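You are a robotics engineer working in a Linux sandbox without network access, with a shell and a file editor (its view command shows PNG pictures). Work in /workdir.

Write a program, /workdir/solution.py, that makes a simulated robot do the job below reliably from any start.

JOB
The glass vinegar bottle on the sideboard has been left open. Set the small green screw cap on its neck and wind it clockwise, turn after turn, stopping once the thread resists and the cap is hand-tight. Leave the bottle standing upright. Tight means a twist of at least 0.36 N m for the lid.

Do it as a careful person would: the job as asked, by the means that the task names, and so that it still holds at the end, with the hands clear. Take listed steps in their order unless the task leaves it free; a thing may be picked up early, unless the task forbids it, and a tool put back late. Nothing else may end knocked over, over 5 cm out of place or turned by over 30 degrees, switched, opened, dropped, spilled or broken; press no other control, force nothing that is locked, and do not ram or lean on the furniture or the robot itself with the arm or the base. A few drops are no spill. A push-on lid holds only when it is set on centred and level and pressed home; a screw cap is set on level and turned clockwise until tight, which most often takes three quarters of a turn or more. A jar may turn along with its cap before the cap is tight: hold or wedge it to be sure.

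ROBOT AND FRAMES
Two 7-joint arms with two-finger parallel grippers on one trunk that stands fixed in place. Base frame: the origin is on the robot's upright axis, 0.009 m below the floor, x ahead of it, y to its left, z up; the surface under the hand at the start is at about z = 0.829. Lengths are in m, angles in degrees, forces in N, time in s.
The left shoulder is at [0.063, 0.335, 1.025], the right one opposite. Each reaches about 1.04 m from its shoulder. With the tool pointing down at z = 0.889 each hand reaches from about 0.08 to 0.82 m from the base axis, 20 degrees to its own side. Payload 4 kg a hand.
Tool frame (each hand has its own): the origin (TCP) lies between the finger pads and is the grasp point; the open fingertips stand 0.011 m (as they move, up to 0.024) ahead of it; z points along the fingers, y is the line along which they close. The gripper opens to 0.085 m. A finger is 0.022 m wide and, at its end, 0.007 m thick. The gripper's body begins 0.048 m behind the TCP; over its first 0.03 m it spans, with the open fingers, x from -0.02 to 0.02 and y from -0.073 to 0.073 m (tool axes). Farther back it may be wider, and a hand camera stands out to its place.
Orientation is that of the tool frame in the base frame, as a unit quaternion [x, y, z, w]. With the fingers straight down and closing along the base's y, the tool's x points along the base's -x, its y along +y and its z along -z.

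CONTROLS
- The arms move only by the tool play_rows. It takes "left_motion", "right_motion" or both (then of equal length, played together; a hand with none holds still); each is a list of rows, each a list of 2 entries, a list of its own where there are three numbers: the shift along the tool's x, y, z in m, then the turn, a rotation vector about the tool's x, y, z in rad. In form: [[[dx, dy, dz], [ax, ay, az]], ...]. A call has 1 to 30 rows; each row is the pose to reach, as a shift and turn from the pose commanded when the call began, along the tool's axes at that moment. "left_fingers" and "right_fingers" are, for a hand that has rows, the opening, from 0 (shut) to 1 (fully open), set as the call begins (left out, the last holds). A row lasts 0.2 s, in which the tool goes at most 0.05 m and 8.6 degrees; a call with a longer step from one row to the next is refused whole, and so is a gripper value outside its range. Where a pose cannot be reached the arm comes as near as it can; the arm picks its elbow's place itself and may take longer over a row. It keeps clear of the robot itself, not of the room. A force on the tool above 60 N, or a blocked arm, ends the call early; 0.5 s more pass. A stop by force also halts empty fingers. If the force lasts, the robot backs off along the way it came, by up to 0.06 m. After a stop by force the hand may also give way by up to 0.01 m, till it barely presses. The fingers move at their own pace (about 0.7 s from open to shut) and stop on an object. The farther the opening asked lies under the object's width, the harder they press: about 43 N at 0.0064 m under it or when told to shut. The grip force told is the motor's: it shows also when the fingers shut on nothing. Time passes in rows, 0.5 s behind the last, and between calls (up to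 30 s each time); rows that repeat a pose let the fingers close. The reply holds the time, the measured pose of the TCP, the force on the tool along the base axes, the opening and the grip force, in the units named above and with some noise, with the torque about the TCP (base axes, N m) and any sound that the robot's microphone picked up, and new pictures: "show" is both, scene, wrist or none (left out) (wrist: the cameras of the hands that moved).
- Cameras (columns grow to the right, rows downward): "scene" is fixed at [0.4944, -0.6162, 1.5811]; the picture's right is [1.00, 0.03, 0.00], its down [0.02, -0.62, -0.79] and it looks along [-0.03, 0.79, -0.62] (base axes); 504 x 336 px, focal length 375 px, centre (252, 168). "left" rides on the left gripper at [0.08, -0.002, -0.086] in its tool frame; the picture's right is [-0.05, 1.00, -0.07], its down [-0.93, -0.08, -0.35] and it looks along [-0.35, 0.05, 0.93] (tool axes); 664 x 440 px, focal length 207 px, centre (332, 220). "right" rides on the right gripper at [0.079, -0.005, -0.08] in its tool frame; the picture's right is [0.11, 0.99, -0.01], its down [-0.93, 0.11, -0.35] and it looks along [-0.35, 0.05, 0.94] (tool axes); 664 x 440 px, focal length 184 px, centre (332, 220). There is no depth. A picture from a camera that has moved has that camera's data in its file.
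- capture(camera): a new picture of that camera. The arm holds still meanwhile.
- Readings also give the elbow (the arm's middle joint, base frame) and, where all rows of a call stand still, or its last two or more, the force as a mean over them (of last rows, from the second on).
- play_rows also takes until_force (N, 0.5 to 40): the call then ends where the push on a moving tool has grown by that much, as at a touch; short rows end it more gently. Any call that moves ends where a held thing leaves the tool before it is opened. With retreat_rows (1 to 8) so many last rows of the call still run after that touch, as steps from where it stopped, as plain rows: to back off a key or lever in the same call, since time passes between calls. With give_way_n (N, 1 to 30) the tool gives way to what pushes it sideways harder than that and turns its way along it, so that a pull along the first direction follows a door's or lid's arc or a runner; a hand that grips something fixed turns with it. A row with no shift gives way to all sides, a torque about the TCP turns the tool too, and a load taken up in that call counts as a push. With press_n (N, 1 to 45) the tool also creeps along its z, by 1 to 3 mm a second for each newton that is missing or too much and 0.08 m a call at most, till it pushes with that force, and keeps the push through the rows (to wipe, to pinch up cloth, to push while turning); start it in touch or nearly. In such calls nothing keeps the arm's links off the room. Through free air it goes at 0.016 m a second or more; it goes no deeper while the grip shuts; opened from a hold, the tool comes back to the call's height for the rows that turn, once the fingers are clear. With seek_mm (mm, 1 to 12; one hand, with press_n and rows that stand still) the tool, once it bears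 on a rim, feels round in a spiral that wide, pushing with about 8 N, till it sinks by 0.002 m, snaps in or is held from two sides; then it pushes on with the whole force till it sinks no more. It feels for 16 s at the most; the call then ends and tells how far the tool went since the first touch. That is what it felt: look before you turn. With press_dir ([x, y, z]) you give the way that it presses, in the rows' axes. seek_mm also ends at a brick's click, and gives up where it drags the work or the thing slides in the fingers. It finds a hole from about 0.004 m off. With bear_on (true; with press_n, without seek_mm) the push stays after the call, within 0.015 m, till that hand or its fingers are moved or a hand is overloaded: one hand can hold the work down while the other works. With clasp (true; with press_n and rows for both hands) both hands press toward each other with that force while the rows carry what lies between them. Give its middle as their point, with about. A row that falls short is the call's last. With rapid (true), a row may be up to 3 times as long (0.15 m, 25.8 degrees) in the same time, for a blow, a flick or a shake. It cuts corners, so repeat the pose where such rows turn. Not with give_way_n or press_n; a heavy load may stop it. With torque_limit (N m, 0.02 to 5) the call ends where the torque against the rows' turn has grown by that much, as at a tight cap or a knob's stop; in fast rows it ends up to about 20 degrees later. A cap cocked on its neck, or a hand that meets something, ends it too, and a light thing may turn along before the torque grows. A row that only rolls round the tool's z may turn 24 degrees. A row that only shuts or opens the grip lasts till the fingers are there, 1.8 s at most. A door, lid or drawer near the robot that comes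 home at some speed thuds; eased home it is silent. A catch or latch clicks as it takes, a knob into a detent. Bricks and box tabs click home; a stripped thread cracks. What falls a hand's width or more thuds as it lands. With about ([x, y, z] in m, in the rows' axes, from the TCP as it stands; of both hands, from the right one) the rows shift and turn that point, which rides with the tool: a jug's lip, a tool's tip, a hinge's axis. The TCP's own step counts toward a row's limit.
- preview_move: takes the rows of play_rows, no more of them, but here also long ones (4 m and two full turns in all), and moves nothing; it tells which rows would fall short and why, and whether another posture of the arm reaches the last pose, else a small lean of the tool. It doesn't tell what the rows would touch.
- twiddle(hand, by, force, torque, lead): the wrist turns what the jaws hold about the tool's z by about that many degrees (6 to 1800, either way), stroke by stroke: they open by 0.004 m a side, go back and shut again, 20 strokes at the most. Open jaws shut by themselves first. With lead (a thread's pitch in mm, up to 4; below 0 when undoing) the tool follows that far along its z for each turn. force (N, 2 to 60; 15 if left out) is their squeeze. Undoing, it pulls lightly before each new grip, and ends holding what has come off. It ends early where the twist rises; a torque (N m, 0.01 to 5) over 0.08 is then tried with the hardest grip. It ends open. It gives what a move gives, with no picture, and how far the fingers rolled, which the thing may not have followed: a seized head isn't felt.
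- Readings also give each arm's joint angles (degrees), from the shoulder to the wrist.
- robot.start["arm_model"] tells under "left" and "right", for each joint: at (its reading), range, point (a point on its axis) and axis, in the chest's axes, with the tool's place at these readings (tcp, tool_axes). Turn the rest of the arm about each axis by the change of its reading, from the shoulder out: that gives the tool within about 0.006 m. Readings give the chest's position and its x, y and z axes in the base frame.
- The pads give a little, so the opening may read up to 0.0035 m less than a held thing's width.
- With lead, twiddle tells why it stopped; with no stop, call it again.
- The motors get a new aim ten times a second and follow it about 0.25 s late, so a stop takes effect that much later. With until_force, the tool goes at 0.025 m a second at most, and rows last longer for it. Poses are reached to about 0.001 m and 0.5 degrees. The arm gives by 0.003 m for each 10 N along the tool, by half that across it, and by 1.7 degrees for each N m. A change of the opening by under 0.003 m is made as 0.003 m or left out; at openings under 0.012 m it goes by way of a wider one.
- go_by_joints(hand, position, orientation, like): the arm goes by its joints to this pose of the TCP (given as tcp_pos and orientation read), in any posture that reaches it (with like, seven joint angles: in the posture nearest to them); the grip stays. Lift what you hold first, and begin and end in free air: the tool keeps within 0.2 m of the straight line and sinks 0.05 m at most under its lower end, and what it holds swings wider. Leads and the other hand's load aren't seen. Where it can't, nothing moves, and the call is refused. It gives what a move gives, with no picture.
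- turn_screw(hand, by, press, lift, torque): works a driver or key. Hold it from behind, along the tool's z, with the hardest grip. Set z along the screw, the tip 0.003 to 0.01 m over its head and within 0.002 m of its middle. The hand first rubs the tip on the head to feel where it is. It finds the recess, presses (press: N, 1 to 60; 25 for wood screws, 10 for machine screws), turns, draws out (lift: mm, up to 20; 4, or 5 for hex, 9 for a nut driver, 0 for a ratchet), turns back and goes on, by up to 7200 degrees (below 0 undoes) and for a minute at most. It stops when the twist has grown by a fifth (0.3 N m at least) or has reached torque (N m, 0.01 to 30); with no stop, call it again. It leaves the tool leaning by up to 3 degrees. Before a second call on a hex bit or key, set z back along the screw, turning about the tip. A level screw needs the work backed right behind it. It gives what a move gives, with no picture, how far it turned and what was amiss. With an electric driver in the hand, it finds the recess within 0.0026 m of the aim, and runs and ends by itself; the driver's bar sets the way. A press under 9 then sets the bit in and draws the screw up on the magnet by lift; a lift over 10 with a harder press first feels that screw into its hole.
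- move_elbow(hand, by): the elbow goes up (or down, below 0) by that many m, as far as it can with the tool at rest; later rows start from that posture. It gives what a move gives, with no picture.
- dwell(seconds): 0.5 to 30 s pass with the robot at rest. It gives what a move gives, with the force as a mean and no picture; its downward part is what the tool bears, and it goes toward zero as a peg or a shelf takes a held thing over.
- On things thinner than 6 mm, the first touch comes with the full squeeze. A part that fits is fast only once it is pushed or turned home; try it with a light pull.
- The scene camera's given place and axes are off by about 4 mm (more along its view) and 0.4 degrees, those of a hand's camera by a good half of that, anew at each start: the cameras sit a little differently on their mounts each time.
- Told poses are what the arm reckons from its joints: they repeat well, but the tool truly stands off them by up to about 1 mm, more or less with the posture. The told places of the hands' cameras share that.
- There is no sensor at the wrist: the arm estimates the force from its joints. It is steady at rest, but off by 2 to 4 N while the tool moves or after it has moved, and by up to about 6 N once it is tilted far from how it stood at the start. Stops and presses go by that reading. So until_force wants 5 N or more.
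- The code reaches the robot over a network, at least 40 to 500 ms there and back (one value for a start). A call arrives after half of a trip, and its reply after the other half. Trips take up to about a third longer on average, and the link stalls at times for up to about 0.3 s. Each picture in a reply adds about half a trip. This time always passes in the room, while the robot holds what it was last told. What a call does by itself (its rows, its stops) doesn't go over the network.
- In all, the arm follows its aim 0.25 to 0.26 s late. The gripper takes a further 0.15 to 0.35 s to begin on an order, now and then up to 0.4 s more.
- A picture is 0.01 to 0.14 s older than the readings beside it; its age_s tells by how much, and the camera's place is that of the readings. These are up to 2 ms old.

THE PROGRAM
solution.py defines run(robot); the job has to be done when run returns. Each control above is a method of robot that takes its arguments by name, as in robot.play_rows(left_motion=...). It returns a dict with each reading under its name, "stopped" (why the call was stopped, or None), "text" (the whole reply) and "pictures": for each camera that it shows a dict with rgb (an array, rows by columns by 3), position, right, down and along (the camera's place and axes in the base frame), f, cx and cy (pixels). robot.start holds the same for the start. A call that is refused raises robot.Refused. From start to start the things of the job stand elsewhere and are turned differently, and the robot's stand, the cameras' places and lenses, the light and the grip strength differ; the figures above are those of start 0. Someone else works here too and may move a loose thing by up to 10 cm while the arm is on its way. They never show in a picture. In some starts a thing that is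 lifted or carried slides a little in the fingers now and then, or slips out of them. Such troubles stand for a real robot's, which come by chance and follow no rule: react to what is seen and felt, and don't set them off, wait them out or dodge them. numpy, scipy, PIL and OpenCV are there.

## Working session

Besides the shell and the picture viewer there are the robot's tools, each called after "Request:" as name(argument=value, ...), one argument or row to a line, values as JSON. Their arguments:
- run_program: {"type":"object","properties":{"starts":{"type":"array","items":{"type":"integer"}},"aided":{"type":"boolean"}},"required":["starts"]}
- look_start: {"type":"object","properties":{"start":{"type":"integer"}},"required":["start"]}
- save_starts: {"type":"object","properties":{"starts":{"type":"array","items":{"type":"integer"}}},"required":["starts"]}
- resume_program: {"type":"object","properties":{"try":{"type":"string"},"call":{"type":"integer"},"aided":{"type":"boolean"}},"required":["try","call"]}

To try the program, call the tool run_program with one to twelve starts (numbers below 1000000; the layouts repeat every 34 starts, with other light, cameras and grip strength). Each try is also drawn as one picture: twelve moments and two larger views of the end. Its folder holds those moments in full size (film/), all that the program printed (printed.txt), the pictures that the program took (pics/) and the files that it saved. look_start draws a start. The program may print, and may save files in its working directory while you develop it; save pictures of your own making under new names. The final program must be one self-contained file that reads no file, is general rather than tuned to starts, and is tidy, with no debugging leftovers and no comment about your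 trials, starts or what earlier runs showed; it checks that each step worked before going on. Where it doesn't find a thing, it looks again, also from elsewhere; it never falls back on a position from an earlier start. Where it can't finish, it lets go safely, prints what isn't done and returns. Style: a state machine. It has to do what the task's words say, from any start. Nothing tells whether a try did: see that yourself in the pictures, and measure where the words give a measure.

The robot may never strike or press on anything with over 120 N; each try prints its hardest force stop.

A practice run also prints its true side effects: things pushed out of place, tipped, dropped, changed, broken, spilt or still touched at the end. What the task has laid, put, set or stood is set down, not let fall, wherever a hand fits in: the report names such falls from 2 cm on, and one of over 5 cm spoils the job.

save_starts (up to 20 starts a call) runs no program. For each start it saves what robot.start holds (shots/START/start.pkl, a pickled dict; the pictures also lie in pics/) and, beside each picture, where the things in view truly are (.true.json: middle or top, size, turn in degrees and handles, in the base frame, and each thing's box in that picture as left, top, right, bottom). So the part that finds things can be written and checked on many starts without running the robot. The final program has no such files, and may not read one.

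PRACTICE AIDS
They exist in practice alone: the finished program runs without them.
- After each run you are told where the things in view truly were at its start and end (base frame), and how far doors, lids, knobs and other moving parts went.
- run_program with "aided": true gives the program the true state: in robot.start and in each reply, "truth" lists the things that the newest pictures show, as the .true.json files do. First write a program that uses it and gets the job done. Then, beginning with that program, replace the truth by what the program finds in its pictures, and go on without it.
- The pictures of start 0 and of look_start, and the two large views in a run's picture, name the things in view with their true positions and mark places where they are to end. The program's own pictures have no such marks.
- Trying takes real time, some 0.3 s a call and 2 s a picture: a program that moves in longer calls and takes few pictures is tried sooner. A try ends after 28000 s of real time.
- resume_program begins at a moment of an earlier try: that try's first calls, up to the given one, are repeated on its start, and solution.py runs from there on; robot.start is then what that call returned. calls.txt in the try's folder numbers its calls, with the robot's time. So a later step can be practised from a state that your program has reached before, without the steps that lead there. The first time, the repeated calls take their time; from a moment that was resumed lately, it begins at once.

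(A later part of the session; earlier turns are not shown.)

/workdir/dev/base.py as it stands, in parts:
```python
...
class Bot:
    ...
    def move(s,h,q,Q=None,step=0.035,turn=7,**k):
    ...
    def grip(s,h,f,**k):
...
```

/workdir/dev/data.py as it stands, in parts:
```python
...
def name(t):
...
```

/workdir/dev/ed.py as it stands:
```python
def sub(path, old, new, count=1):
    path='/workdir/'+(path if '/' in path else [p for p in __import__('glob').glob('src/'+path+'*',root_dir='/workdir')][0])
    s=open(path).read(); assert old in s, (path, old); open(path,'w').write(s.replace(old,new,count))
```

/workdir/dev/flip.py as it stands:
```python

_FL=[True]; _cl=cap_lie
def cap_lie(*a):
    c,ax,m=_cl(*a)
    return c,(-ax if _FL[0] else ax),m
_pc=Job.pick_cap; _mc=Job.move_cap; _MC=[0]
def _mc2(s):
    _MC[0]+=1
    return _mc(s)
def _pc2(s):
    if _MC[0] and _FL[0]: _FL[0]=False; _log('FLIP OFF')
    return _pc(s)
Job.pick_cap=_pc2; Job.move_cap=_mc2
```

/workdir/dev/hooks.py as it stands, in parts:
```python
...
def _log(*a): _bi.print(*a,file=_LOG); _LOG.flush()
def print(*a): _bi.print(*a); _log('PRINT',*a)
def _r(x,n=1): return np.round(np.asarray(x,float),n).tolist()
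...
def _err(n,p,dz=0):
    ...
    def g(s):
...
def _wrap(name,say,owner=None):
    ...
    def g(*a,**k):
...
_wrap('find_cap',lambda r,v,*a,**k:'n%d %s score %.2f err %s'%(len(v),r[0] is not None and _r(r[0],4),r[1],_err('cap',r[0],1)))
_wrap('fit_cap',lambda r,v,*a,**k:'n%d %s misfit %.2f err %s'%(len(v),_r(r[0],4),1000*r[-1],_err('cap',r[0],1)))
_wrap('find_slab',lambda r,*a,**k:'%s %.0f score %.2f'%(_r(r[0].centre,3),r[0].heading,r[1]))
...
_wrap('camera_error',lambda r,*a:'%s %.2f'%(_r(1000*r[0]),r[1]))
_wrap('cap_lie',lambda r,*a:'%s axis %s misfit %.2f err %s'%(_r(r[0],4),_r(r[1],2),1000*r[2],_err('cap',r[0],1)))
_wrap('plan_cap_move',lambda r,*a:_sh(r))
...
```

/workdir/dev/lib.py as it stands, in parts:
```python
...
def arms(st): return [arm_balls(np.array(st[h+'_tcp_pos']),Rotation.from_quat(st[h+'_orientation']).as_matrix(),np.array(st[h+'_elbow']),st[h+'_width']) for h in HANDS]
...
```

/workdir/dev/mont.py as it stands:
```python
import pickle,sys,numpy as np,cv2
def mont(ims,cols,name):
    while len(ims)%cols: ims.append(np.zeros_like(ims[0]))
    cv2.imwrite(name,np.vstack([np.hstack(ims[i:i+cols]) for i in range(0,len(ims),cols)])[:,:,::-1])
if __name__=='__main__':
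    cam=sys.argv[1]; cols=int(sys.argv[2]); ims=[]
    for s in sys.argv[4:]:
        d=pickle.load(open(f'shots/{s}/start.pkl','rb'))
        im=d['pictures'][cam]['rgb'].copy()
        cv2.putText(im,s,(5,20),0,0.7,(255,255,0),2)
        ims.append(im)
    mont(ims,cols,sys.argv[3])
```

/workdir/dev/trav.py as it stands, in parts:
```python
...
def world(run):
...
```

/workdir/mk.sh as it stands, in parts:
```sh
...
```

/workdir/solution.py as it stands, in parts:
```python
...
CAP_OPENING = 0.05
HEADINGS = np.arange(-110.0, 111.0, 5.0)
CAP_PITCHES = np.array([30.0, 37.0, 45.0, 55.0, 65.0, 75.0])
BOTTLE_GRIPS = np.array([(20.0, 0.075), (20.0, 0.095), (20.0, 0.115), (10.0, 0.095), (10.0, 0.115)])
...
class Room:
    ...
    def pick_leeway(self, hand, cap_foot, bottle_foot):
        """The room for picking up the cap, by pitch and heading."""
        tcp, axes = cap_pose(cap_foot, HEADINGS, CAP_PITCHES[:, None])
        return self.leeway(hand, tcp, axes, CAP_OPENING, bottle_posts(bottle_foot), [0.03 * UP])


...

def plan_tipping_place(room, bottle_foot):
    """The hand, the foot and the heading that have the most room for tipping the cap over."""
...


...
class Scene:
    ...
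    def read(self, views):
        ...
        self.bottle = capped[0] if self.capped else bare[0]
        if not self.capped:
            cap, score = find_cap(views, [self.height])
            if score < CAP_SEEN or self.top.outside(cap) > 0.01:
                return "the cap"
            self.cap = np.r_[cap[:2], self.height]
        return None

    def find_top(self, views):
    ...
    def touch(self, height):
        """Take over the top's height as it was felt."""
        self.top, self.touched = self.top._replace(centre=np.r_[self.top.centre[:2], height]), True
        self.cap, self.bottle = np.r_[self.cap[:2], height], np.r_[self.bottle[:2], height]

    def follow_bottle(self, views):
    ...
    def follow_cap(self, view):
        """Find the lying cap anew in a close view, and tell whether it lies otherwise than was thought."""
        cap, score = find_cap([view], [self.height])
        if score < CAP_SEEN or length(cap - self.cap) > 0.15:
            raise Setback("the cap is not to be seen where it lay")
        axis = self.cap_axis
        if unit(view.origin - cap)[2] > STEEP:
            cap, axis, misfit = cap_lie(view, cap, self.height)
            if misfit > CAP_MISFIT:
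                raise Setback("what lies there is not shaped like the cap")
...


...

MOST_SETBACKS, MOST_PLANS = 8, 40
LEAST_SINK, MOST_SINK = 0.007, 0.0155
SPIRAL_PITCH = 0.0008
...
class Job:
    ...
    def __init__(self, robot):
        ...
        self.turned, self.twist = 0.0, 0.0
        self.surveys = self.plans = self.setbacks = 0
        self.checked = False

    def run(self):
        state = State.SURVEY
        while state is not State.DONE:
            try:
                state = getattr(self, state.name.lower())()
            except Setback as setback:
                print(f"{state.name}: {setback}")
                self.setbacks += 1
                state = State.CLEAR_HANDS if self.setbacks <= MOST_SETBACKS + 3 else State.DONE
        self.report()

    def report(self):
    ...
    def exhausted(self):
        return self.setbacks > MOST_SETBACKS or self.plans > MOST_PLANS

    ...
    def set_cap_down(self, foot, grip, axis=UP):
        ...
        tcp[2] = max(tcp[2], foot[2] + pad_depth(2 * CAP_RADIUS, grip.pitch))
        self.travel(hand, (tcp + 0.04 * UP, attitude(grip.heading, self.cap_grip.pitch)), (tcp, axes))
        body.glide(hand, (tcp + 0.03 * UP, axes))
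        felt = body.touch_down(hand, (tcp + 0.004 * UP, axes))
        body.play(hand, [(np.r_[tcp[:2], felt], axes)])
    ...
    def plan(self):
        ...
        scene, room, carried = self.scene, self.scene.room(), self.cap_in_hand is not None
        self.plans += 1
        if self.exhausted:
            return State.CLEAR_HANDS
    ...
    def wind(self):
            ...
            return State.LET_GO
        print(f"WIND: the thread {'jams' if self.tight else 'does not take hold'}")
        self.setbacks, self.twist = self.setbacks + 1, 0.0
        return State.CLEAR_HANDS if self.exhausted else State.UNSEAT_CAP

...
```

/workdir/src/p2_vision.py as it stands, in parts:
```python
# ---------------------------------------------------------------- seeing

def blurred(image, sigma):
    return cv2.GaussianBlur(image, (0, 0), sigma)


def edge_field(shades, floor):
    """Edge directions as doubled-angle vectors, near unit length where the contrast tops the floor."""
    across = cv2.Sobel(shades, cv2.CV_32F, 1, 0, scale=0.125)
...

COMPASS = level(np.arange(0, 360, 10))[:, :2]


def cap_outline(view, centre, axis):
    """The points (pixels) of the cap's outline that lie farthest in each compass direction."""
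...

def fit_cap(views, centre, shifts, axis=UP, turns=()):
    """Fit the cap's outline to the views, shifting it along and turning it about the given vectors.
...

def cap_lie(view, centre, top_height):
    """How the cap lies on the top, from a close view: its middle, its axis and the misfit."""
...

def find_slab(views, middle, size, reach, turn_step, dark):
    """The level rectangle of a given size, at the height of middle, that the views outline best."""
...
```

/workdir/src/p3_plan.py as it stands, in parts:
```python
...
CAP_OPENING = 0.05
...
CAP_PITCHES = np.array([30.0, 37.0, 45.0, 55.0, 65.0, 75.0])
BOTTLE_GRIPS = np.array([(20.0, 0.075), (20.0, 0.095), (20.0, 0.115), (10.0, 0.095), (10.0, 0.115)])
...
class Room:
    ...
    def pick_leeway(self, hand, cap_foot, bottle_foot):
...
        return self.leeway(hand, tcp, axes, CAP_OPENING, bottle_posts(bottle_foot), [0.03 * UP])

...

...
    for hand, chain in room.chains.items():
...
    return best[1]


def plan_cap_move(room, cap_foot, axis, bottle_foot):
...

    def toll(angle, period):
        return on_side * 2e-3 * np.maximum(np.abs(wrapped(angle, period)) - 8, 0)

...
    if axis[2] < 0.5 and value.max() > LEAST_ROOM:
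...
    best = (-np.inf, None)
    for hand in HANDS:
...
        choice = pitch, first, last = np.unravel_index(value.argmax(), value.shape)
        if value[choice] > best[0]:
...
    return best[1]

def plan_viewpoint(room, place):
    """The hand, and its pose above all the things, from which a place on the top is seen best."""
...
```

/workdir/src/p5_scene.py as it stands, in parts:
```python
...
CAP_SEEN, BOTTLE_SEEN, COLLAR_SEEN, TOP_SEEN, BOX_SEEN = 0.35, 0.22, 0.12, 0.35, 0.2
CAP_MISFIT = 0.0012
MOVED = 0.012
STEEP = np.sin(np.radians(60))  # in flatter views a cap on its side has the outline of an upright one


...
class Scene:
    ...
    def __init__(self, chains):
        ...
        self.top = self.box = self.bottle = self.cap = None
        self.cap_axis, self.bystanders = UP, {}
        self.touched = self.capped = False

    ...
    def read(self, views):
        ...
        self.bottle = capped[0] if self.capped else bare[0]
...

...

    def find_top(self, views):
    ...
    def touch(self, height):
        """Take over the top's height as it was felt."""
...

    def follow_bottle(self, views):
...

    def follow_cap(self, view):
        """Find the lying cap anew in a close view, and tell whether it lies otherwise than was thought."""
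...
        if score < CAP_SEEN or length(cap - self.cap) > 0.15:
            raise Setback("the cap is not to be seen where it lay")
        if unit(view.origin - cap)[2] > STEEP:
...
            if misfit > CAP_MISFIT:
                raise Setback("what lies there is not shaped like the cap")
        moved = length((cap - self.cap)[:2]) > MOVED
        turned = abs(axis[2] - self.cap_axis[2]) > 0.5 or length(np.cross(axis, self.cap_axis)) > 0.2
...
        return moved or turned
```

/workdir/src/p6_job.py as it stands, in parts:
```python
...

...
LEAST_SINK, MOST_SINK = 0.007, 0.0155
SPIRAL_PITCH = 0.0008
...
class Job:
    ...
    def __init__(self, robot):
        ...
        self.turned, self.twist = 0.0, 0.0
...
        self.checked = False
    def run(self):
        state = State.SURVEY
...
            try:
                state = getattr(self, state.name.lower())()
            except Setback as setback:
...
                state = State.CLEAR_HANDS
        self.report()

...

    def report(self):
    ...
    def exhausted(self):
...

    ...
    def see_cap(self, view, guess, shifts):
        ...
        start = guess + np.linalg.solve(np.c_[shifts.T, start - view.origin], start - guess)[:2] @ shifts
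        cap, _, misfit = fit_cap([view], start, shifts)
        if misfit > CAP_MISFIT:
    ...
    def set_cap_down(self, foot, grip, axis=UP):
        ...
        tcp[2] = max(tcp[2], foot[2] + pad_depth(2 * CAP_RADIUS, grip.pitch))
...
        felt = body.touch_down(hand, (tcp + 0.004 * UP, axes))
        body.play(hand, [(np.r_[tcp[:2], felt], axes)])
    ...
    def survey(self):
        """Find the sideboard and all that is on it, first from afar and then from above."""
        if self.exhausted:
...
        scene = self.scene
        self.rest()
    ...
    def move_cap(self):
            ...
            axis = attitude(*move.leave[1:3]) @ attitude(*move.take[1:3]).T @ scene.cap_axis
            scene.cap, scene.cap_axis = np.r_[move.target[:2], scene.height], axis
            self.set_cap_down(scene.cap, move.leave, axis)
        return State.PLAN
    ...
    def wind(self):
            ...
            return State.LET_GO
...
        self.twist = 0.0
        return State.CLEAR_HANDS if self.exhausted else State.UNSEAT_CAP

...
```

```bash
cd /workdir && PYTHONPATH=dev python3 - <<'EOF'
from ed import sub
s=open('src/p3_plan.py').read()
i,j=s.index('def plan_tipping_place'),s.index('def plan_viewpoint')
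s=s[:i]+'''def plan_tipping(room, near, bottle_foot):
    """The spot near a given one, and the grips before and after, with room to tip the cap a quarter turn forward."""
    spots, best = room.top.spots(0.08, 0.03)[:, None], (-np.inf, None)
    for hand, chain in room.chains.items():
        askew = np.abs(wrapped(ALL_ROUND - heading_of(spots - chain.shoulder)))
        rooms = np.array([room.leeway(hand, *cap_pose(spots, ALL_ROUND, pitch), CAP_OPENING, bottle_posts(bottle_foot))
                          for pitch in TIP_PITCHES])
        merits = merit(rooms) - 3e-5 * askew - (askew > MOST_ASKEW)  # by pitch, spot and heading
        value = merits.max(-1).min(0) - 0.03 * length(spots[:, 0] - near)
        if value.max() > best[0]:
            spot = value.argmax()
            take, leave = (Grip(hand, *each) for each in zip(ALL_ROUND[merits[:, spot].argmax(-1)], TIP_PITCHES))
            best = (value[spot], Shift(rooms[:, spot].max(-1).min(), spots[spot, 0], take, spots[spot, 0], leave))
    return best[1]


def plan_cap_move(room, cap_foot, axis, bottle_foot):
    """The next move of a cap that cannot be used as it lies: tip it over, or lay it so that this can be done."""
    tipping, on_side = plan_tipping(room, cap_foot, bottle_foot), abs(axis[2]) < 0.5
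    askew = HEADINGS - heading_of(-axis)

    def toll(angle, period):
        return on_side * 2e-3 * np.maximum(np.abs(wrapped(angle, period)) - 8, 0)

    take = room.pick_leeway(tipping.take.hand, cap_foot, bottle_foot)[CAP_PITCHES == tipping.take.pitch][0]
    value = merit(take) - toll(askew, 360) - 3e-5 * np.abs(HEADINGS - tipping.take.heading)
    if axis[2] < 0.5 and value.max() > LEAST_ROOM:
        return tipping._replace(room=min(tipping.room, take[value.argmax()]), source=cap_foot,
                                take=tipping.take._replace(heading=HEADINGS[value.argmax()]))
    best = (-np.inf, None)
    for hand in HANDS:
        take, leave = (room.pick_leeway(hand, foot, bottle_foot) for foot in (cap_foot, tipping.source))
        least = np.minimum(take[:, :, None], leave[:, None])
        value = merit(take[:, :, None], leave[:, None]) + 10 * np.minimum(least - FAIR_ROOM / 2, 0)
        value -= 4 * toll(askew, 90)[:, None] + slant(room, hand, cap_foot)[:, None] + slant(room, hand, tipping.source)
        value -= toll(HEADINGS - tipping.take.heading - 90 * np.round(askew[:, None] / 90), 360) / 4
        choice = pitch, first, last = np.unravel_index(value.argmax(), value.shape)
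        if value[choice] > best[0]:
            best = (value[choice], Shift(least[choice], cap_foot, Grip(hand, HEADINGS[first], CAP_PITCHES[pitch]),
                                         tipping.source, Grip(hand, HEADINGS[last], CAP_PITCHES[pitch])))
    return best[1]


'''+s[j:]
open('src/p3_plan.py','w').write(s)
sub('p3','HEADINGS = np.arange(-110.0, 111.0, 5.0)\n','''HEADINGS, ALL_ROUND = np.arange(-110.0, 111.0, 5.0), np.arange(-180.0, 180.0, 10.0)
MOST_ASKEW = 160.0  # between hand and arm; the wrist does not roll a full half turn
''')
sub('p3','''        """The room for picking up the cap, by pitch and heading."""
        tcp, axes = cap_pose(cap_foot, HEADINGS, CAP_PITCHES[:, None])
''','''        """The room for picking up the cap, by pitch and heading; fingers may touch the box if it lies there."""
        on_box = cap_foot[2] > self.top.centre[2] + BOX_HEIGHT / 2
        tcp, axes = cap_pose(cap_foot + on_box * AMPLE_ROOM * UP, HEADINGS, CAP_PITCHES[:, None])
''')
# scene
sub('p5','''        if not self.capped:
            cap, score = find_cap(views, [self.height])
            if score < CAP_SEEN or self.top.outside(cap) > 0.01:
                return "the cap"
            self.cap = np.r_[cap[:2], self.height]
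        return None
''','''        return None if self.capped or self.find_loose_cap(views) else "the cap"

    def find_loose_cap(self, views):
        """Find the cap on the top or, where it may have fallen, on the box."""
        best = CAP_SEEN
        for slab in filter(None, (self.top, self.box)):
            cap, score = find_cap(views, [slab.centre[2]])
            if score > best and slab.outside(cap) < 0.01:
                best, self.cap = score, np.r_[cap[:2], slab.centre[2]]
        return best > CAP_SEEN
''')
sub('p5','''        self.top, self.touched = self.top._replace(centre=np.r_[self.top.centre[:2], height]), True
        self.cap, self.bottle = np.r_[self.cap[:2], height], np.r_[self.bottle[:2], height]
''','''        rise, self.touched = (height - self.height) * UP, True
        self.top, self.box = (slab and slab._replace(centre=slab.centre + rise) for slab in (self.top, self.box))
        self.cap, self.bottle = self.cap + rise, self.bottle + rise
''')
sub('p5','''        cap, score = find_cap([view], [self.height])
        if score < CAP_SEEN or length(cap - self.cap) > 0.15:
            raise Setback("the cap is not to be seen where it lay")
        axis = self.cap_axis
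        if unit(view.origin - cap)[2] > STEEP:
            cap, axis, misfit = cap_lie(view, cap, self.height)
''','''        floor, axis = self.cap[2], self.cap_axis
        cap, score = find_cap([view], [floor])
        if score < CAP_SEEN or length(cap - self.cap) > 0.15:
            raise Setback("the cap is not to be seen where it lay")
        if unit(view.origin - cap)[2] > STEEP:
            cap, axis, misfit = cap_lie(view, cap, floor)
''')
sub('p5','''        turned = abs(axis[2] - self.cap_axis[2]) > 0.5 or length(np.cross(axis, self.cap_axis)) > 0.2
        self.cap, self.cap_axis = np.r_[cap[:2], self.height], axis
''','''        turned = abs(axis[2] - self.cap_axis[2]) > 0.5 or length(np.cross(axis, self.cap_axis)) > 0.2
        self.cap, self.cap_axis = np.r_[cap[:2], floor], axis
''')
# job
sub('p6','MOST_SETBACKS, MOST_PLANS = 8, 40\n','''MOST_EFFORT, SPARE_EFFORT, SETBACK_EFFORT = 130, 40, 8  # in states run; the spare is for leaving things safe
''')
sub('p6','self.surveys = self.plans = self.setbacks = 0','self.surveys = self.effort = 0')
sub('p6','''        while state is not State.DONE:
            try:
                state = getattr(self, state.name.lower())()
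            except Setback as setback:
                print(f"{state.name}: {setback}")
                self.setbacks += 1
                state = State.CLEAR_HANDS if self.setbacks <= MOST_SETBACKS + 3 else State.DONE
        self.report()
''','''        while state is not State.DONE and self.effort < MOST_EFFORT + SPARE_EFFORT:
            self.effort += 1
            try:
                state = getattr(self, state.name.lower())()
            except Setback as setback:
                self.note_setback(state, setback)
                state = State.CLEAR_HANDS
        self.report()

    def note_setback(self, state, what):
        print(f"{state.name}: {what}")
        self.effort += SETBACK_EFFORT
''')
sub('p6','return self.setbacks > MOST_SETBACKS or self.plans > MOST_PLANS','return self.effort > MOST_EFFORT')
sub('p6','''        self.plans += 1
''','')
sub('p6','''        print(f"WIND: the thread {'jams' if self.tight else 'does not take hold'}")
        self.setbacks, self.twist = self.setbacks + 1, 0.0
''','''        self.note_setback(State.WIND, "the thread jams" if self.tight else "the thread does not take hold")
        self.twist = 0.0
''')
sub('p6','''        if self.exhausted:
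            return State.REST
''','''        if self.exhausted:
            return State.REST if self.home is None else State.RETURN_BOTTLE
''')
sub('p6','''        self.travel(hand, (tcp + 0.04 * UP, attitude(grip.heading, self.cap_grip.pitch)), (tcp, axes))
        body.glide(hand, (tcp + 0.03 * UP, axes))
''','''        self.travel(hand, (tcp + 0.04 * UP, axes), (tcp, axes))
''')
EOF
cd dev && cat > t3.py <<'EOF'
from trav import *
from multiprocessing import Pool
def one(a):
    run,seed=a; b,sc=world(run); room=sc.room(); rng=np.random.default_rng(seed)
    sp=sc.top.spots(.04,.01); sp=sp[(length(sp-sc.bottle)<.42)&(room.clearance(sp[:,None]+.01*UP,.016,bottle_posts(sc.bottle))>0)]
    cap=sp[rng.integers(len(sp))]; ax=-UP if seed%4==0 else UP if seed%4==1 else level(rng.uniform(0,360)); out=[]
    for k in range(8):
        if ax[2]>.5 and max(room.pick_leeway(h,cap,sc.bottle).max() for h in HANDS)>0: return run,seed,k,out
        m=plan_cap_move(room,cap,ax,sc.bottle); out.append('%.0f %s>%s %.2f'%(m.room*1000,g(m.take)[:-2],g(m.leave)[:-2],length(m.target-cap)))
        if m.room<-MOST_OVERLAP: return run,seed,-1,out+[str(sc.top.local(cap)[:2].round(2)),str(cap[:2].round(2))]
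        ax=attitude(*m.leave[1:3])@attitude(*m.take[1:3]).T@ax; ax=np.sign(ax[2])*UP if abs(ax[2])>.5 else unit(ax*(1,1,0)); cap=m.target
    return run,seed,9,out
runs=[os.path.basename(d) for d in sorted(glob.glob('../runs/023*')+glob.glob('../runs/028*'))] if (os:=__import__('os')) else 0
R=Pool(4).map(one,[(r,8*i+k) for i,r in enumerate(runs) for k in range(8)])
print(np.unique([r[2] for r in R],return_counts=True))
for r in [r for r in R if r[2]>4][:4]+[r for r in R if r[2]<0][:8]+[r for r in R if 1<r[2]<4][:4]: print(r)
EOF
OMP_NUM_THREADS=1 timeout 560 python3 t3.py
```

```text
(array([-1,  0,  1,  2,  3,  4,  5,  9]), array([23, 18, 12, 26, 24,  4,  2,  3]))
('023_start106', 0, 5, ['2 L20/75>L15/75 0.06', '34 L100/30>L-70/122 0.00', '26 L110/75>L-45/75 0.00', '13 L40/75>L15/75 0.00', '28 L105/30>L-70/122 0.00'])
('023_start114', 30, 9, ['17 L-110/55>L-110/55 0.01', '20 L-110/55>L-110/55 0.00', '20 L-110/55>L-110/55 0.00', '20 L-110/55>L-110/55 0.00', '20 L-110/55>L-110/55 0.00', '20 L-110/55>L-110/55 0.00', '20 L-110/55>L-110/55 0.00', '20 L-110/55>L-110/55 0.00'])
('023_start116', 47, 9, ['-8 L-95/30>L-35/30 0.04', '16 L-110/30>L-55/30 0.00', '16 L-60/30>L-55/30 0.00', '16 L-60/30>L-55/30 0.00', '16 L-60/30>L-55/30 0.00', '16 L-55/30>L-55/30 0.00', '16 L-55/30>L-55/30 0.00', '16 L-55/30>L-55/30 0.00'])
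('023_start117', 48, 5, ['8 L-100/30>L-40/30 0.07', '33 R-50/30>R110/122 0.00', '30 L-65/45>L-110/45 0.00', '24 L-30/30>L-110/30 0.00', '21 R-20/30>R110/122 0.00'])
('023_start112', 10, -1, ['-24 L-10/37>L70/37 0.27', '[ 0.26 -0.06]', '[1.04 0.22]'])
('023_start112', 15, -1, ['-13 L30/45>L-90/45 0.34', '[0.4  0.13]', '[0.98 0.45]'])
('023_start114', 26, -1, ['-174 L-10/30>L50/30 0.36', '[ 0.37 -0.16]', '[1.24 0.16]'])
('023_start114', 29, -1, ['-51 L5/30>L-10/30 0.29', '[0.44 0.09]', '[1.12 0.39]'])
('023_start115', 32, -1, ['-17 L5/30>L15/30 0.21', '[ 0.34 -0.05]', '[1.09 0.32]'])
('023_start115', 33, -1, ['-19 L15/30>L15/30 0.21', '[ 0.34 -0.04]', '[1.08 0.33]'])
('023_start116', 43, -1, ['-32 R20/45>R85/45 0.17', '[ 0.02 -0.14]', '[0.96 0.  ]'])
('023_start116', 45, -1, ['-24 L0/45>L5/45 0.20', '[0.31 0.04]', '[1.   0.34]'])
('023_start106', 2, 3, ['18 L100/75>L-50/75 0.05', '13 L40/75>L15/75 0.00', '28 L105/30>L-70/122 0.00'])
('023_start106', 3, 2, ['12 L90/75>L-55/75 0.01', '28 L105/30>L-70/122 0.00'])
('023_start106', 4, 3, ['30 L20/30>L120/122 0.10', '37 L35/65>L-85/65 0.00', '37 L0/30>L120/122 0.00'])
('023_start106', 7, 2, ['-11 L55/55>L15/55 0.17', '34 L100/30>L-70/122 0.00'])
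```

```bash
cd /workdir && ./mk.sh dev/hooks.py dev/flip.py
```

```text
1677 solution.py
```

Request:
run_program(
  starts=[114,105,124],
  aided=true,
)

```text
start 114: the program ran to its end; ended at 930 s after 441 calls; force stops 0; side effects: none; picture: runs/029_start114/film.png
truly, at the start (base frame, m): condiment bottle middle [0.975, 0.092, 0.929], turned -122.0 degrees; box lid middle [0.561, -0.203, 0.92], turned -113.0 degrees; shoe box middle [0.561, -0.203, 0.873], turned -113.0 degrees
truly, at the end (base frame, m): condiment bottle middle [0.97, 0.094, 0.929], turned -122.0 degrees; box lid middle [0.561, -0.203, 0.92], turned -113.0 degrees; shoe box middle [0.561, -0.203, 0.873], turned -113.0 degrees
truly, parts that move: top sideboard drawer slides from 0 (shut) to 308 (open) mm: 0 at the start, 0 to 0 on the way, 0 at the end; small spray bottle trigger turns from 0 (shut) to 20 (open) degrees: -0 at the start, -0 to -0 on the way, -0 at the end; middle sideboard drawer slides from 0 (shut) to 308 (open) mm: 0 at the start, 0 to 0 on the way, 0 at the end
MOVE_CAP: the left arm stopped in row 28 (left hand): the held thing left the tool; the commanded pose is now the measured one
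MOVE_CAP: the left arm stopped in row 4 (left hand): the held thing left the tool; the commanded pose is now the measured one
MOVE_CAP: the left arm stopped in row 6 (left hand): the held thing left the tool; the commanded pose is now the measured one
MOVE_CAP: the left arm stopped in row 21 (left hand): the held thing left the tool; the commanded pose is now the measured one
MOVE_CAP: the left arm stopped in row 4 (left hand): the held thing left the tool; the commanded pose is now the measured one
SURVEY: the cap is not in sight
SURVEY: the cap is not in sight
Not done: the cap is not on the bottle.

start 105: the program ran to its end; ended at 437 s after 259 calls; force stops 0; side effects: none; picture: runs/029_start105/film.png
truly, at the start (base frame, m): condiment bottle middle [0.911, 0.169, 0.93], turned -71.0 degrees; box lid middle [0.556, -0.242, 0.921], turned -138.0 degrees; shoe box middle [0.556, -0.242, 0.874], turned -138.0 degrees
truly, at the end (base frame, m): condiment bottle middle [0.908, 0.167, 0.93], turned -80.0 degrees; box lid middle [0.556, -0.242, 0.921], turned -138.0 degrees; shoe box middle [0.556, -0.242, 0.874], turned -138.0 degrees
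truly, parts that move: top sideboard drawer slides from 0 (shut) to 308 (open) mm: 0 at the start, 0 to 0 on the way, 0 at the end; middle sideboard drawer slides from 0 (shut) to 308 (open) mm: 0 at the start, 0 to 0 on the way, 0 at the end
MOVE_CAP: the left arm stopped (left hand): the held thing left the tool; the commanded pose is now the measured one
The cap is wound on by 330 degrees, to a twist of 0.80 N m.

start 124: the program ran to its end; ended at 900 s after 460 calls; force stops 0; side effects: none; picture: runs/029_start124/film.png
truly, at the start (base frame, m): condiment bottle middle [0.774, 0.169, 0.932], turned -11.0 degrees; lid middle [0.658, 0.303, 1.026], turned 127.0 degrees; lid middle [0.595, -0.165, 0.825], turned 89.0 degrees; cereal bowl middle [0.523, 0.265, 0.85], turned 112.0 degrees; small spray bottle trigger middle [0.569, 0.477, 0.996], turned to -0.0 degrees (shut 0.0, open 20.0)
truly, at the end (base frame, m): condiment bottle middle [0.78, 0.17, 0.932], turned -11.0 degrees; lid middle [0.658, 0.303, 1.026], turned 127.0 degrees; small spray bottle trigger middle [0.569, 0.477, 0.996], turned to -0.0 degrees (shut 0.0, open 20.0); small spray bottle middle [0.58, 0.449, 0.928], turned -69.0 degrees; box lid middle [0.647, -0.485, 0.923], turned -90.0 degrees; water bottle middle [0.658, 0.303, 0.922], turned 127.0 degrees; cereal bowl middle [0.523, 0.265, 0.85], turned 112.0 degrees; lid middle [0.78, 0.17, 1.043], turned 11.0 degrees
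truly, parts that move: small spray bottle trigger turns from 0 (shut) to 20 (open) degrees: -0 at the start, -0 to -0 on the way, -0 at the end; top sideboard drawer slides from 0 (shut) to 308 (open) mm: 0 at the start, 0 to 0 on the way, 0 at the end; middle sideboard drawer slides from 0 (shut) to 308 (open) mm: 0 at the start, 0 to 0 on the way, 0 at the end
MOVE_CAP: the right arm stopped in row 8 (right hand): the held thing left the tool; the commanded pose is now the measured one
PICK_CAP: there is no free way for the left arm
The cap is wound on by 288 degrees, to a twist of 0.63 N m.
```

```bash
cd /workdir && dev/sm 029; grep -E "plan_cap_move|REFUSED|until_force|PRINT|cap_lie|FLIP|_fingers': 0.0" runs/029_start114/log.txt | sed -e 's/, /,/g' -e 's/ F \[.*elb/ elb/' -e 's/go_by_joints was refused//' -e 's/> cap_lie .*axis/ax/' -e 's/misfit.*//' | uniq | cut -c1-112 | awk '/^ *ax/{if(p)next; p=1; print; next}{p=0;print}' | head -64;  grep '\.pkl' runs/029_start114/log.txt | tail -1
```

```text
105 L3 surv pc mc mc mc ch surv pc hb sc wind lg rb chec seat [14] ref 1 F8 elb 80 [0.0, 0.8]
114 L12 surv mb pc mc mc mc mc mc mc mc mc mc mc mc mc mc mc ch surv pc mc ch surv mc ch surv mc mc mc mc mc mc mc ch surv mc mc mc mc mc mc ch pcb surv ch surv ch surv rb chec seat [] ref 6 F6 elb 59 
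124 L22 surv pc mc mc mc mc mc mc mc mc mc mc mc mc mc mc mc mc mc mc mc mc mc mc mc mc mc mc mc mc ch surv mc pc ch surv mb pc mc mc mc mc mc mc pc hb sc wind lg rb chec seat [20] ref 4 F9 elb 158 [0.0, 0.59, 0.63]
  #21 t61 L 1 {'left_fingers': 0.0} [0.9705,0.093,0.9313] hd -15.4 p 19.9 w 63.6 elb 9 sp 77 [14,65,-1,56,3,-12,
  ax [0.0,0.0,1.0] 
  > plan_cap_move room 37 L-40/30/0 [0.788,-0.027,0.816] -> L110/122/0 [0.772,-0.017,0.816]
  ax [0.0,0.0,1.0] 
  #42 t93 L 1 {'left_fingers': 0.0} [0.7808,-0.0203,0.8354] hd -40.2 p 29.7 w 31.1 elb 21 sp 159 [16,59,-4,85,39
   REFUSED : it found no way there; nothing moved
  #46 t116 L 27 {'until_force': 15} [0.7688,-0.0028,0.8797] hd 109.8 p 58.0 w 31.1 elb 38 sp 40 [22,63,22,43,-51
  > plan_cap_move room 16 L15/65/0 [0.772,-0.017,0.813] -> L-70/65/0 [0.772,-0.017,0.813]
  ax [0.0,0.0,1.0] 
  > plan_cap_move room 37 L-40/30/0 [0.777,-0.018,0.813] -> L110/122/0 [0.772,-0.017,0.813]
  ax [-0.34,0.94,0.0] 
  > plan_cap_move room 20 L15/65/0 [0.777,-0.017,0.813] -> L-70/65/0 [0.772,-0.017,0.813]
  ax [0.0,0.0,1.0] 
  > plan_cap_move room 37 L-40/30/0 [0.777,-0.018,0.813] -> L110/122/0 [0.772,-0.017,0.813]
  ax [-0.35,0.94,0.0] 
  > plan_cap_move room 20 L15/65/0 [0.777,-0.017,0.813] -> L-70/65/0 [0.772,-0.017,0.813]
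  ax [0.0,0.0,1.0] 
  > plan_cap_move room 37 L-40/30/0 [0.777,-0.018,0.813] -> L110/122/0 [0.772,-0.017,0.813]
  ax [-0.35,0.94,0.0] 
  > plan_cap_move room 20 L15/65/0 [0.777,-0.017,0.813] -> L-70/65/0 [0.772,-0.017,0.813]
  ax [-0.56,0.83,0.0] 
  > plan_cap_move room 37 L-50/30/0 [0.776,-0.014,0.813] -> L-85/30/0 [0.772,-0.017,0.813]
  ax [-0.36,0.93,0.0] 
  > plan_cap_move room 20 L15/65/0 [0.777,-0.017,0.813] -> L-70/65/0 [0.772,-0.017,0.813]
  ax [-0.47,-0.88,0.0] 
  > plan_cap_move room 16 L-35/65/0 [0.776,-0.017,0.813] -> L20/65/0 [0.772,-0.017,0.813]
  ax [-0.36,0.93,0.0] 
  > plan_cap_move room 20 L15/65/0 [0.777,-0.016,0.813] -> L-70/65/0 [0.772,-0.017,0.813]
  ax [-0.36,0.93,0.0] 
  #97 t241 L 1 {'left_fingers': 0.0} [0.7807,-0.015,0.8408] hd 14.9 p 65.1 w 18.5 elb 4 sp 16 [33,70,2,30,18,64,
  > plan_cap_move room 16 L20/65/0 [0.772,-0.017,0.813] -> L-45/65/0 [0.772,-0.017,0.813]
  ax [0.94,0.35,0.0] 
  #114 t277 L 1 {'left_fingers': 0.0} [0.7734,-0.0132,0.84] hd 20.2 p 65.0 w 31.1 elb 3 sp 13 [34,70,2,28,20,68,
  > plan_cap_move room 37 L-40/30/0 [0.772,-0.017,0.813] -> L110/122/0 [0.772,-0.017,0.813]
  ax [0.69,-0.73,0.0] 
  #132 t314 L 1 {'left_fingers': 0.0} [0.7635,-0.0079,0.8357] hd -40.4 p 30.1 w 32.5 elb 2 sp 154 [19,57,1,90,40
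   REFUSED : it found no way there; nothing moved
  #136 t337 L 28 {'until_force': 15} [0.7683,-0.0087,0.8779] hd 109.4 p 58.1 w 0.0 elb 40 sp 40 [23,63,23,42,-52
PRINT MOVE_CAP: the left arm stopped in row 28 (left hand): the held thing left the tool; the commanded pose is 
FLIP OFF
  ax [-0.0,-0.0,-1.0] 
  > plan_cap_move room 33 L-70/30/0 [0.777,-0.047,0.813] -> L100/122/0 [0.75,-0.037,0.813]
  ax [-0.0,-0.0,-1.0] 
  #166 t396 L 1 {'left_fingers': 0.0} [0.7725,-0.0353,0.8359] hd -70.4 p 30.2 w 31.1 elb 16 sp 94 [9,67,-3,62,-7
PRINT MOVE_CAP: the left arm stopped in row 4 (left hand): the held thing left the tool; the commanded pose is n
  > plan_cap_move room 33 L-70/30/0 [0.775,-0.043,0.813] -> L100/122/0 [0.75,-0.037,0.813]
  ax [-0.0,-0.0,-1.0] 
  #193 t456 L 1 {'left_fingers': 0.0} [0.7709,-0.0345,0.8355] hd -70.3 p 30.1 w 30.8 elb 19 sp 96 [8,67,-4,62,-7
   REFUSED : it found no way there; nothing moved
  #197 t468 L 30 {'until_force': 15} [0.7432,-0.0214,0.9012] hd 72.0 p 52.2 w 30.8 elb 45 sp 43 [22,62,24,44,-61
  #198 t470 L 7 {'until_force': 15} [0.7478,-0.0227,0.8805] hd 99.9 p 58.0 w 30.8 elb 53 sp 31 [25,65,32,39,-61,
PRINT MOVE_CAP: the left arm stopped in row 6 (left hand): the held thing left the tool; the commanded pose is n
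  > plan_cap_move room 3 L-85/30/0 [0.775,-0.093,0.813] -> L-35/30/0 [0.75,-0.037,0.813]
  ax [-0.0,-0.0,-1.0] 
  > plan_cap_move room 4 L-90/30/0 [0.773,-0.091,0.813] -> L-60/30/0 [0.75,-0.037,0.813]
  ax [-0.0,-0.0,-1.0] 
  #226 t523 L 1 {'left_fingers': 0.0} [0.772,-0.0781,0.8363] hd -90.1 p 30.2 w 31.1 elb 6 sp -1 [11,86,0,16,-61,
  > plan_cap_move room 33 L-70/30/0 [0.75,-0.037,0.813] -> L100/122/0 [0.75,-0.037,0.813]
  ax [-0.0,-0.0,-1.0] 
  #242 t551 L 1 {'left_fingers': 0.0} [0.7453,-0.0253,0.8358] hd -70.3 p 30.3 w 31.6 elb 14 sp 118 [9,64,-2,70,-
   REFUSED : it found no way there; nothing moved
  #246 t563 L 30 {'until_force': 15} [0.7363,-0.02,0.9044] hd 68.4 p 51.8 w 31.6 elb 48 sp 49 [22,61,25,47,-62,7
  #247 t566 L 8 {'until_force': 15} [0.7471,-0.022,0.8812] hd 99.9 p 58.1 w 30.8 elb 53 sp 31 [25,65,31,39,-60,7
  > plan_cap_move room 35 L-75/30/0 [0.75,-0.037,0.813] -> L-90/30/0 [0.75,-0.037,0.813]
  #441 snap100_right_rest.pkl [0.749, -0.036, 0.828] tilt 90 yaw 180.0
```

```bash
cd /workdir/dev && OMP_NUM_THREADS=1 python3 t2.py 028 029 2>&1 | sed 's/  */ /g'; python3 crop.py capG 0.03 4 '../runs/029_start114/snap1[2-9]*' '../runs/029_start124/snap1[0-3]*'
```

```text
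tilt 0 42 elev 63.0 87.0 side/flat [0.85 1.05 2. 3.32 4.73] up/inv [0.61 0.9 1.28] hollow [-0.19 -0.06 0.95]
 028_start103/snap27 [74.95 0.43 0.33 0.28 0.48]
 028_start129/snap62 [ 7.733e+01 2.100e-01 2.500e-01 2.100e-01 -5.000e-02]
 028_start103/snap30 [75.24 0.32 0.27 0.28 0.46]
tilt 70 86 elev 60.0 88.0 side/flat [0.19 0.22 0.42 0.81 1.94] up/inv [0.8 1.12 1.8 ] hollow [-0.19 -0.06 0.98]
 028_start129/snap43 [63.36 0.26 0.28 0.51 0.54]
 028_start129/snap44 [72.76 0.32 0.3 0.4 0.59]
 028_start129/snap42 [85.76 0.33 0.29 0.34 0.98]
tilt 160 36 elev 63.0 86.0 side/flat [0.65 0.69 1.5 2.42 3.06] up/inv [0.68 1. 1.23] hollow [0.36 0.54 0.91]
 029_start114/snap57 [74.11 0.54 0.54 0.35 0.44]
 029_start114/snap45 [74.2 0.48 0.47 0.32 0.48]
 028_start103/snap13 [75.33 0.43 0.35 0.24 0.48]
```

View /workdir/dev/m1.png

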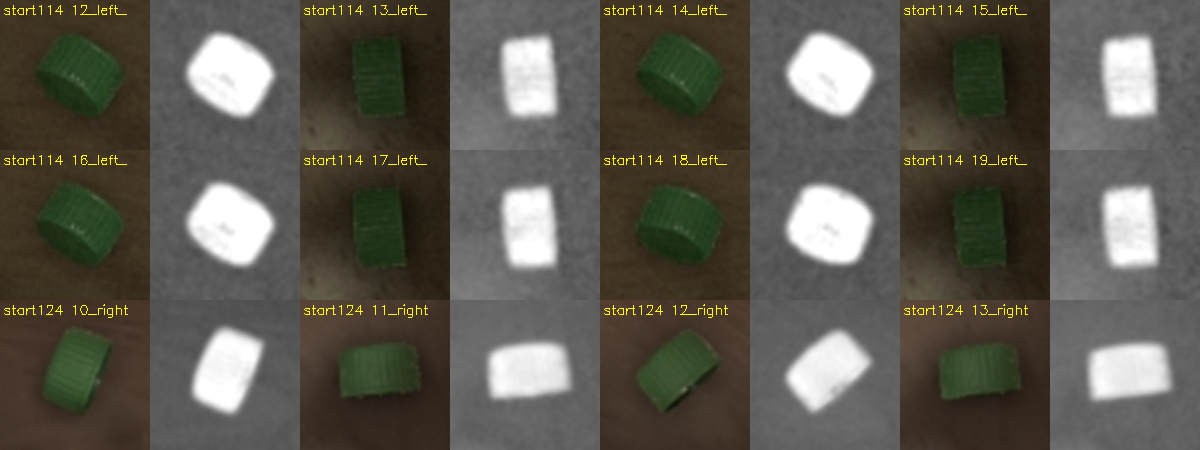

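```bash
cd /workdir/dev && cat > t4.py <<'EOF'
import lib
from lib import *
from multiprocessing import Pool
cv2.setNumThreads(0)
D=[]
for f in sorted(glob.glob('../runs/02[79]*/snap*_move_cap.pkl')):
    d=pickle.load(open(f,'rb')); T=d['truth']
    if not 80<T['cap']['tilt']<100: continue
    v=View(d['pic'],[]); z=T['bottle']['foot_top_z'][0]; c=find_cap([v],[z])[0]
    if length((c-T['cap']['centre'])[:2])<.01 and len([1 for x in D if x[0]==f[8:20]])<7: D.append((f[8:20],v,v.at_height(v.pixels(c),z+.0158),T['cap']['yaw']))
def ev(P):
    lib.CAP_PROFILE=P; M=[]
    for n,v,c,yaw in D:
        M.append(sorted(fit_cap([v],c,SIDEWAYS,level(yaw+s),turns=UP)[2] for s in(90.,-90.)))
    M=1000*np.array(M); return P,M[:,0].mean().round(3),np.percentile(M[:,1]/M[:,0],[10,50]).round(2),[M[[x[0]==n for x in D],0].mean().round(2).item() for n in sorted({x[0] for x in D})]
Ps=[((-h/2,.0158),(h/2-ch,.0158),(h/2,.0158-cr)) for h in(.016,.018,.02) for ch,cr in((.004,.0023),(.002,.002),(.001,.001))]
for r in Pool(4).map(ev,Ps): print(np.round(np.ravel(r[0])*1000,1)[[2,4,5]],*r[1:])
EOF
OMP_NUM_THREADS=1 python3 t4.py
```

```text
[ 4.   8.  13.5] 0.394 [1.04 1.15] [0.45, 0.36, 0.41, 0.34]
[ 6.   8.  13.8] 0.42 [1.01 1.05] [0.42, 0.37, 0.46, 0.4]
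[ 7.   8.  14.8] 0.409 [1.   1.03] [0.36, 0.36, 0.47, 0.42]
[ 5.   9.  13.5] 0.232 [1.39 1.91] [0.14, 0.24, 0.28, 0.28]
[ 7.   9.  13.8] 0.282 [1.09 1.4 ] [0.17, 0.29, 0.34, 0.33]
[ 8.   9.  14.8] 0.32 [1.02 1.12] [0.19, 0.33, 0.38, 0.39]
[ 6.  10.  13.5] 0.359 [1.24 1.66] [0.24, 0.4, 0.37, 0.44]
[ 8.  10.  13.8] 0.358 [1.07 1.21] [0.24, 0.4, 0.39, 0.42]
[ 9.  10.  14.8] 0.419 [1.01 1.05] [0.31, 0.46, 0.45, 0.47]
```

```bash
cd /workdir && PYTHONPATH=dev python3 - <<'EOF'
from ed import sub
s=open('src/p2_vision.py').read()
i,j=s.index('def cap_lie'),s.index('def find_slab')
s=s[:i]+'''def cap_lies(view, centre, floor):
    """The cap's middle and misfit in a close view, for each of the ways in which it may lie on a floor."""
    starts = [view.at_height(view.pixels(centre), cap_middle(floor * UP, axis)[2]) for axis in CAP_AXES]
    centres, misfits = map(np.array, zip(*(fit_cap([view], start, SIDEWAYS, axis) for start, axis in zip(starts, CAP_AXES))))
    rings = np.array([0.0145, 0.0095])[:, None, None] * level(np.arange(0, 360, 15))
    rim, within = view.read(view.bright, centres[0] + CAP_HEIGHT / 2 * UP + rings)
    hollow = np.median(rim - within) > 0.2
    misfits[0 if hollow else 1] += CAP_MISFIT
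    return centres, misfits


'''+s[j:]
i,j=s.index('def fit_cap'),s.index('def cap_lies')
s=s[:i]+'''def fit_cap(views, centre, shifts, axis=UP):
    """Fit the cap's outline to the views, shifting it along the given vectors; tell its middle and the misfit."""
    scales = [view.depth(centre) / view.focal for view in views]

    def misfits(moves, borders):
        gaps = []
        for view, scale, (border, clear) in zip(views, scales, borders):
            gap = np.sum((cap_outline(view, centre + moves @ shifts, axis) - border) * COMPASS, -1) * scale
            gaps.append(clear * (gap - 0.7 * np.average(gap, weights=clear + 1e-6)))
        return np.concatenate([*gaps, 0.05 * moves])

    moves = np.zeros(len(shifts))
    for reach in (0.009, 0.005, 0.002):
        borders = [green_border(view, cap_outline(view, centre + moves @ shifts, axis), max(reach / scale, 3))
                   for view, scale in zip(views, scales)]
        fit = least_squares(misfits, moves, args=(borders,), loss="soft_l1", f_scale=3e-4, x_scale=1e-3, gtol=None)
        moves = fit.x
    clear = sum(clear.sum() for _, clear in borders)
    return centre + moves @ shifts, np.abs(fit.fun).sum() / clear if clear > len(COMPASS) / 4 else np.inf


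'''+s[j:]
s=s.replace('''COMPASS = level(np.arange(0, 360, 10))[:, :2]


''','').replace('''- seeing

''','''- seeing

COMPASS = level(np.arange(0, 360, 10))[:, :2]
CAP_AXES = np.array([UP, -UP, *level(np.arange(0, 360, 10))])  # towards the closed end
CAP_MISFIT = 0.0012


''')
open('src/p2_vision.py','w').write(s)
sub('p6','cap, _, misfit = fit_cap','cap, misfit = fit_cap')
sub('p5','CAP_MISFIT = 0.0012\n','')
sub('p5','''        self.cap_axis, self.bystanders = UP, {}
''','''        self.cap_axis, self.cap_doubts = UP, 0.0  # how the cap lies, and what speaks against each of CAP_AXES
        self.bystanders = {}
''')
s=open('src/p5_scene.py').read()
i=s.index('    def follow_cap')
s=s[:i]+'''    def place_cap(self, foot, axis):
        """Note that the cap has come to lie anew."""
        self.cap, self.cap_axis, self.cap_doubts = foot, axis, 0.0

    def follow_cap(self, view):
        """Find the lying cap anew in a close view, and tell whether it lies otherwise than was thought."""
        before, axis_before = self.cap, self.cap_axis
        cap, score = find_cap([view], [before[2]])
        if score < CAP_SEEN or length(cap - before) > 0.15:
            raise Setback("the cap is not to be seen where it lay")
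        if unit(view.origin - cap)[2] > STEEP:
            centres, misfits = cap_lies(view, cap, before[2])
            if misfits.min() > CAP_MISFIT:
                raise Setback("what lies there is not shaped like the cap")
            self.cap_doubts += np.minimum(misfits, CAP_MISFIT) ** 2 * np.where(CAP_AXES[:, 2], 1.0, ON_SIDE_DOUBT)
            lie = self.cap_doubts.argmin()
            cap, self.cap_axis = centres[lie], CAP_AXES[lie]
        self.cap = np.r_[cap[:2], before[2]]
        return length(self.cap - before) > MOVED or self.cap_axis @ axis_before < 0.96


'''
s=s.replace('MOVED = 0.012\n','MOVED = 0.012\nON_SIDE_DOUBT = 1.7  # among so many ways to lie on its side, one may fit well by chance\n')
s=s.replace('''            cap, score = find_cap(views, [slab.centre[2]])
            if score > best and slab.outside(cap) < 0.01:
                best, self.cap = score, np.r_[cap[:2], slab.centre[2]]
''','''            cap, score = find_cap(views, slab.centre[2] + np.array([0.0, CAP_RADIUS - CAP_HEIGHT / 2]))
            if score > best and slab.outside(cap) < 0.01:
                best = score
                self.place_cap(np.r_[cap[:2], slab.centre[2]], self.cap_axis)
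''')
open('src/p5_scene.py','w').write(s)
sub('p6','''            scene.cap, scene.cap_axis = np.r_[move.target[:2], scene.height], axis
''','''            scene.place_cap(np.r_[move.target[:2], scene.height], axis)
''')
s=open('dev/hooks.py').read()
i=s.index("_wrap('cap_lie'"); j=s.index('\n',i)
s=s[:i]+"_wrap('follow_cap',lambda r,s,v:'%s axis %s err %s'%(r,_r(s.cap_axis,2),_err('cap',s.cap,1)[:2]),Scene)"+s[j:]
s=s.replace("_wrap('fit_cap',lambda r,v,*a,**k:'n%d %s misfit %.2f err %s'%(len(v),_r(r[0],4),1000*r[-1],_err('cap',r[0],1)))","_wrap('see_cap',lambda r,*a:'%s err %s'%(_r(r,4),_err('cap',r,1)),Job)")
open('dev/hooks.py','w').write(s)
open('dev/flip.py','w').write('''

_FL=[True]; _fc=Scene.follow_cap
def _fc2(s,v):
    if _FL[0]: s.cap_axis=-s.cap_axis
    try: return _fc(s,v)
    finally:
        if _FL[0]: s.cap_axis=-s.cap_axis
Scene.follow_cap=_fc2
_sd=Job.set_cap_down; _MC=[0]
def _sd2(s,*a):
    _MC[0]+=1
    if _MC[0]==1+int(1e4*s.body.robot.start['left_tcp_pos'][0])%2 and _FL[0]: _FL[0]=False; s.scene.cap_axis=UP; _log('FLIP OFF')
    return _sd(s,*a)
Job.set_cap_down=_sd2
''')
EOF
cd dev; cat > t5.py <<'EOF'
from lib import *
from multiprocessing import Pool
import sys
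cv2.setNumThreads(0)
def one(run):
    sc=Scene(None); last=None; out=''
    for f in sorted(glob.glob(run+'/snap*_pick_cap.pkl')+glob.glob(run+'/snap*_move_cap.pkl'),key=lambda f:int(f.split('snap')[1].split('_')[0])):
        d=pickle.load(open(f,'rb')); T=d['truth']; c=T['cap']; v=View(d['pic'],[]); key=(c['centre'],c['tilt']//20)
        if key!=last: sc.place_cap(np.r_[c['centre'][:2],T['bottle']['foot_top_z'][0]],UP); last=key; out+=' |%s:'%'USI'[round(c['tilt']/90)]
        try: sc.follow_cap(v)
        except Setback: out+='x'; continue
        a=sc.cap_axis; e=wrapped(heading_of(a)-c['yaw']+90)
        out+='U' if a[2]>.5 else 'I' if a[2]<-.5 else 's' if abs(e)<12 else 'r' if abs(e)>168 else '?'
    return run[8:]+out
R=Pool(4).map(one,sorted(glob.glob('../runs/02[1345]*')+glob.glob('../runs/02[789]*')))
print(*[r for r in R if set(r[13:])-set(' |U:')],sep='\n')
fs=sorted(glob.glob('../runs/029_start114/snap9*survey.pkl'))[-6:]
V=[View(d['pic'],arms(d['state'])) for d in map(lambda f:pickle.load(open(f,'rb')),fs)]
print(find_cap(V,[.813]),find_cap(V,[.813,.82]))
EOF
OMP_NUM_THREADS=1 python3 t5.py
```

```text
027_start109 |U:UUU |S:ss |I:III |S:rrrrrrr
028_start103 |U:UUU |S:s? |I:III |S:rr |U:UU |U:IIIIII |S:ss |U:UU
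028_start109 |U:UUU |S:ss |I:III |S:rr |U:UU
028_start129 |U:UUU |U:UUU |S:ss |I:III |S:rr |S:III |I:III |I:III |S:rrr |U:UU
029_start105 |U:UUU |S:?s |S:ss |U:UU
029_start114 |U:UUU |S:?s?s?s?sssss |S:?s |S:ss |I:III |I:II |S:III |I:II |I:UIII |I:II |I:III |S:rr |S:rr |S:rr |S:rr
029_start124 |U:UUU |S:sssssssssssssssssssssssssssssss |I:IIII |I:II |S:rr |S:?r |S:rrr |U:UU
(None, 0.0) (None, 0.0)
```

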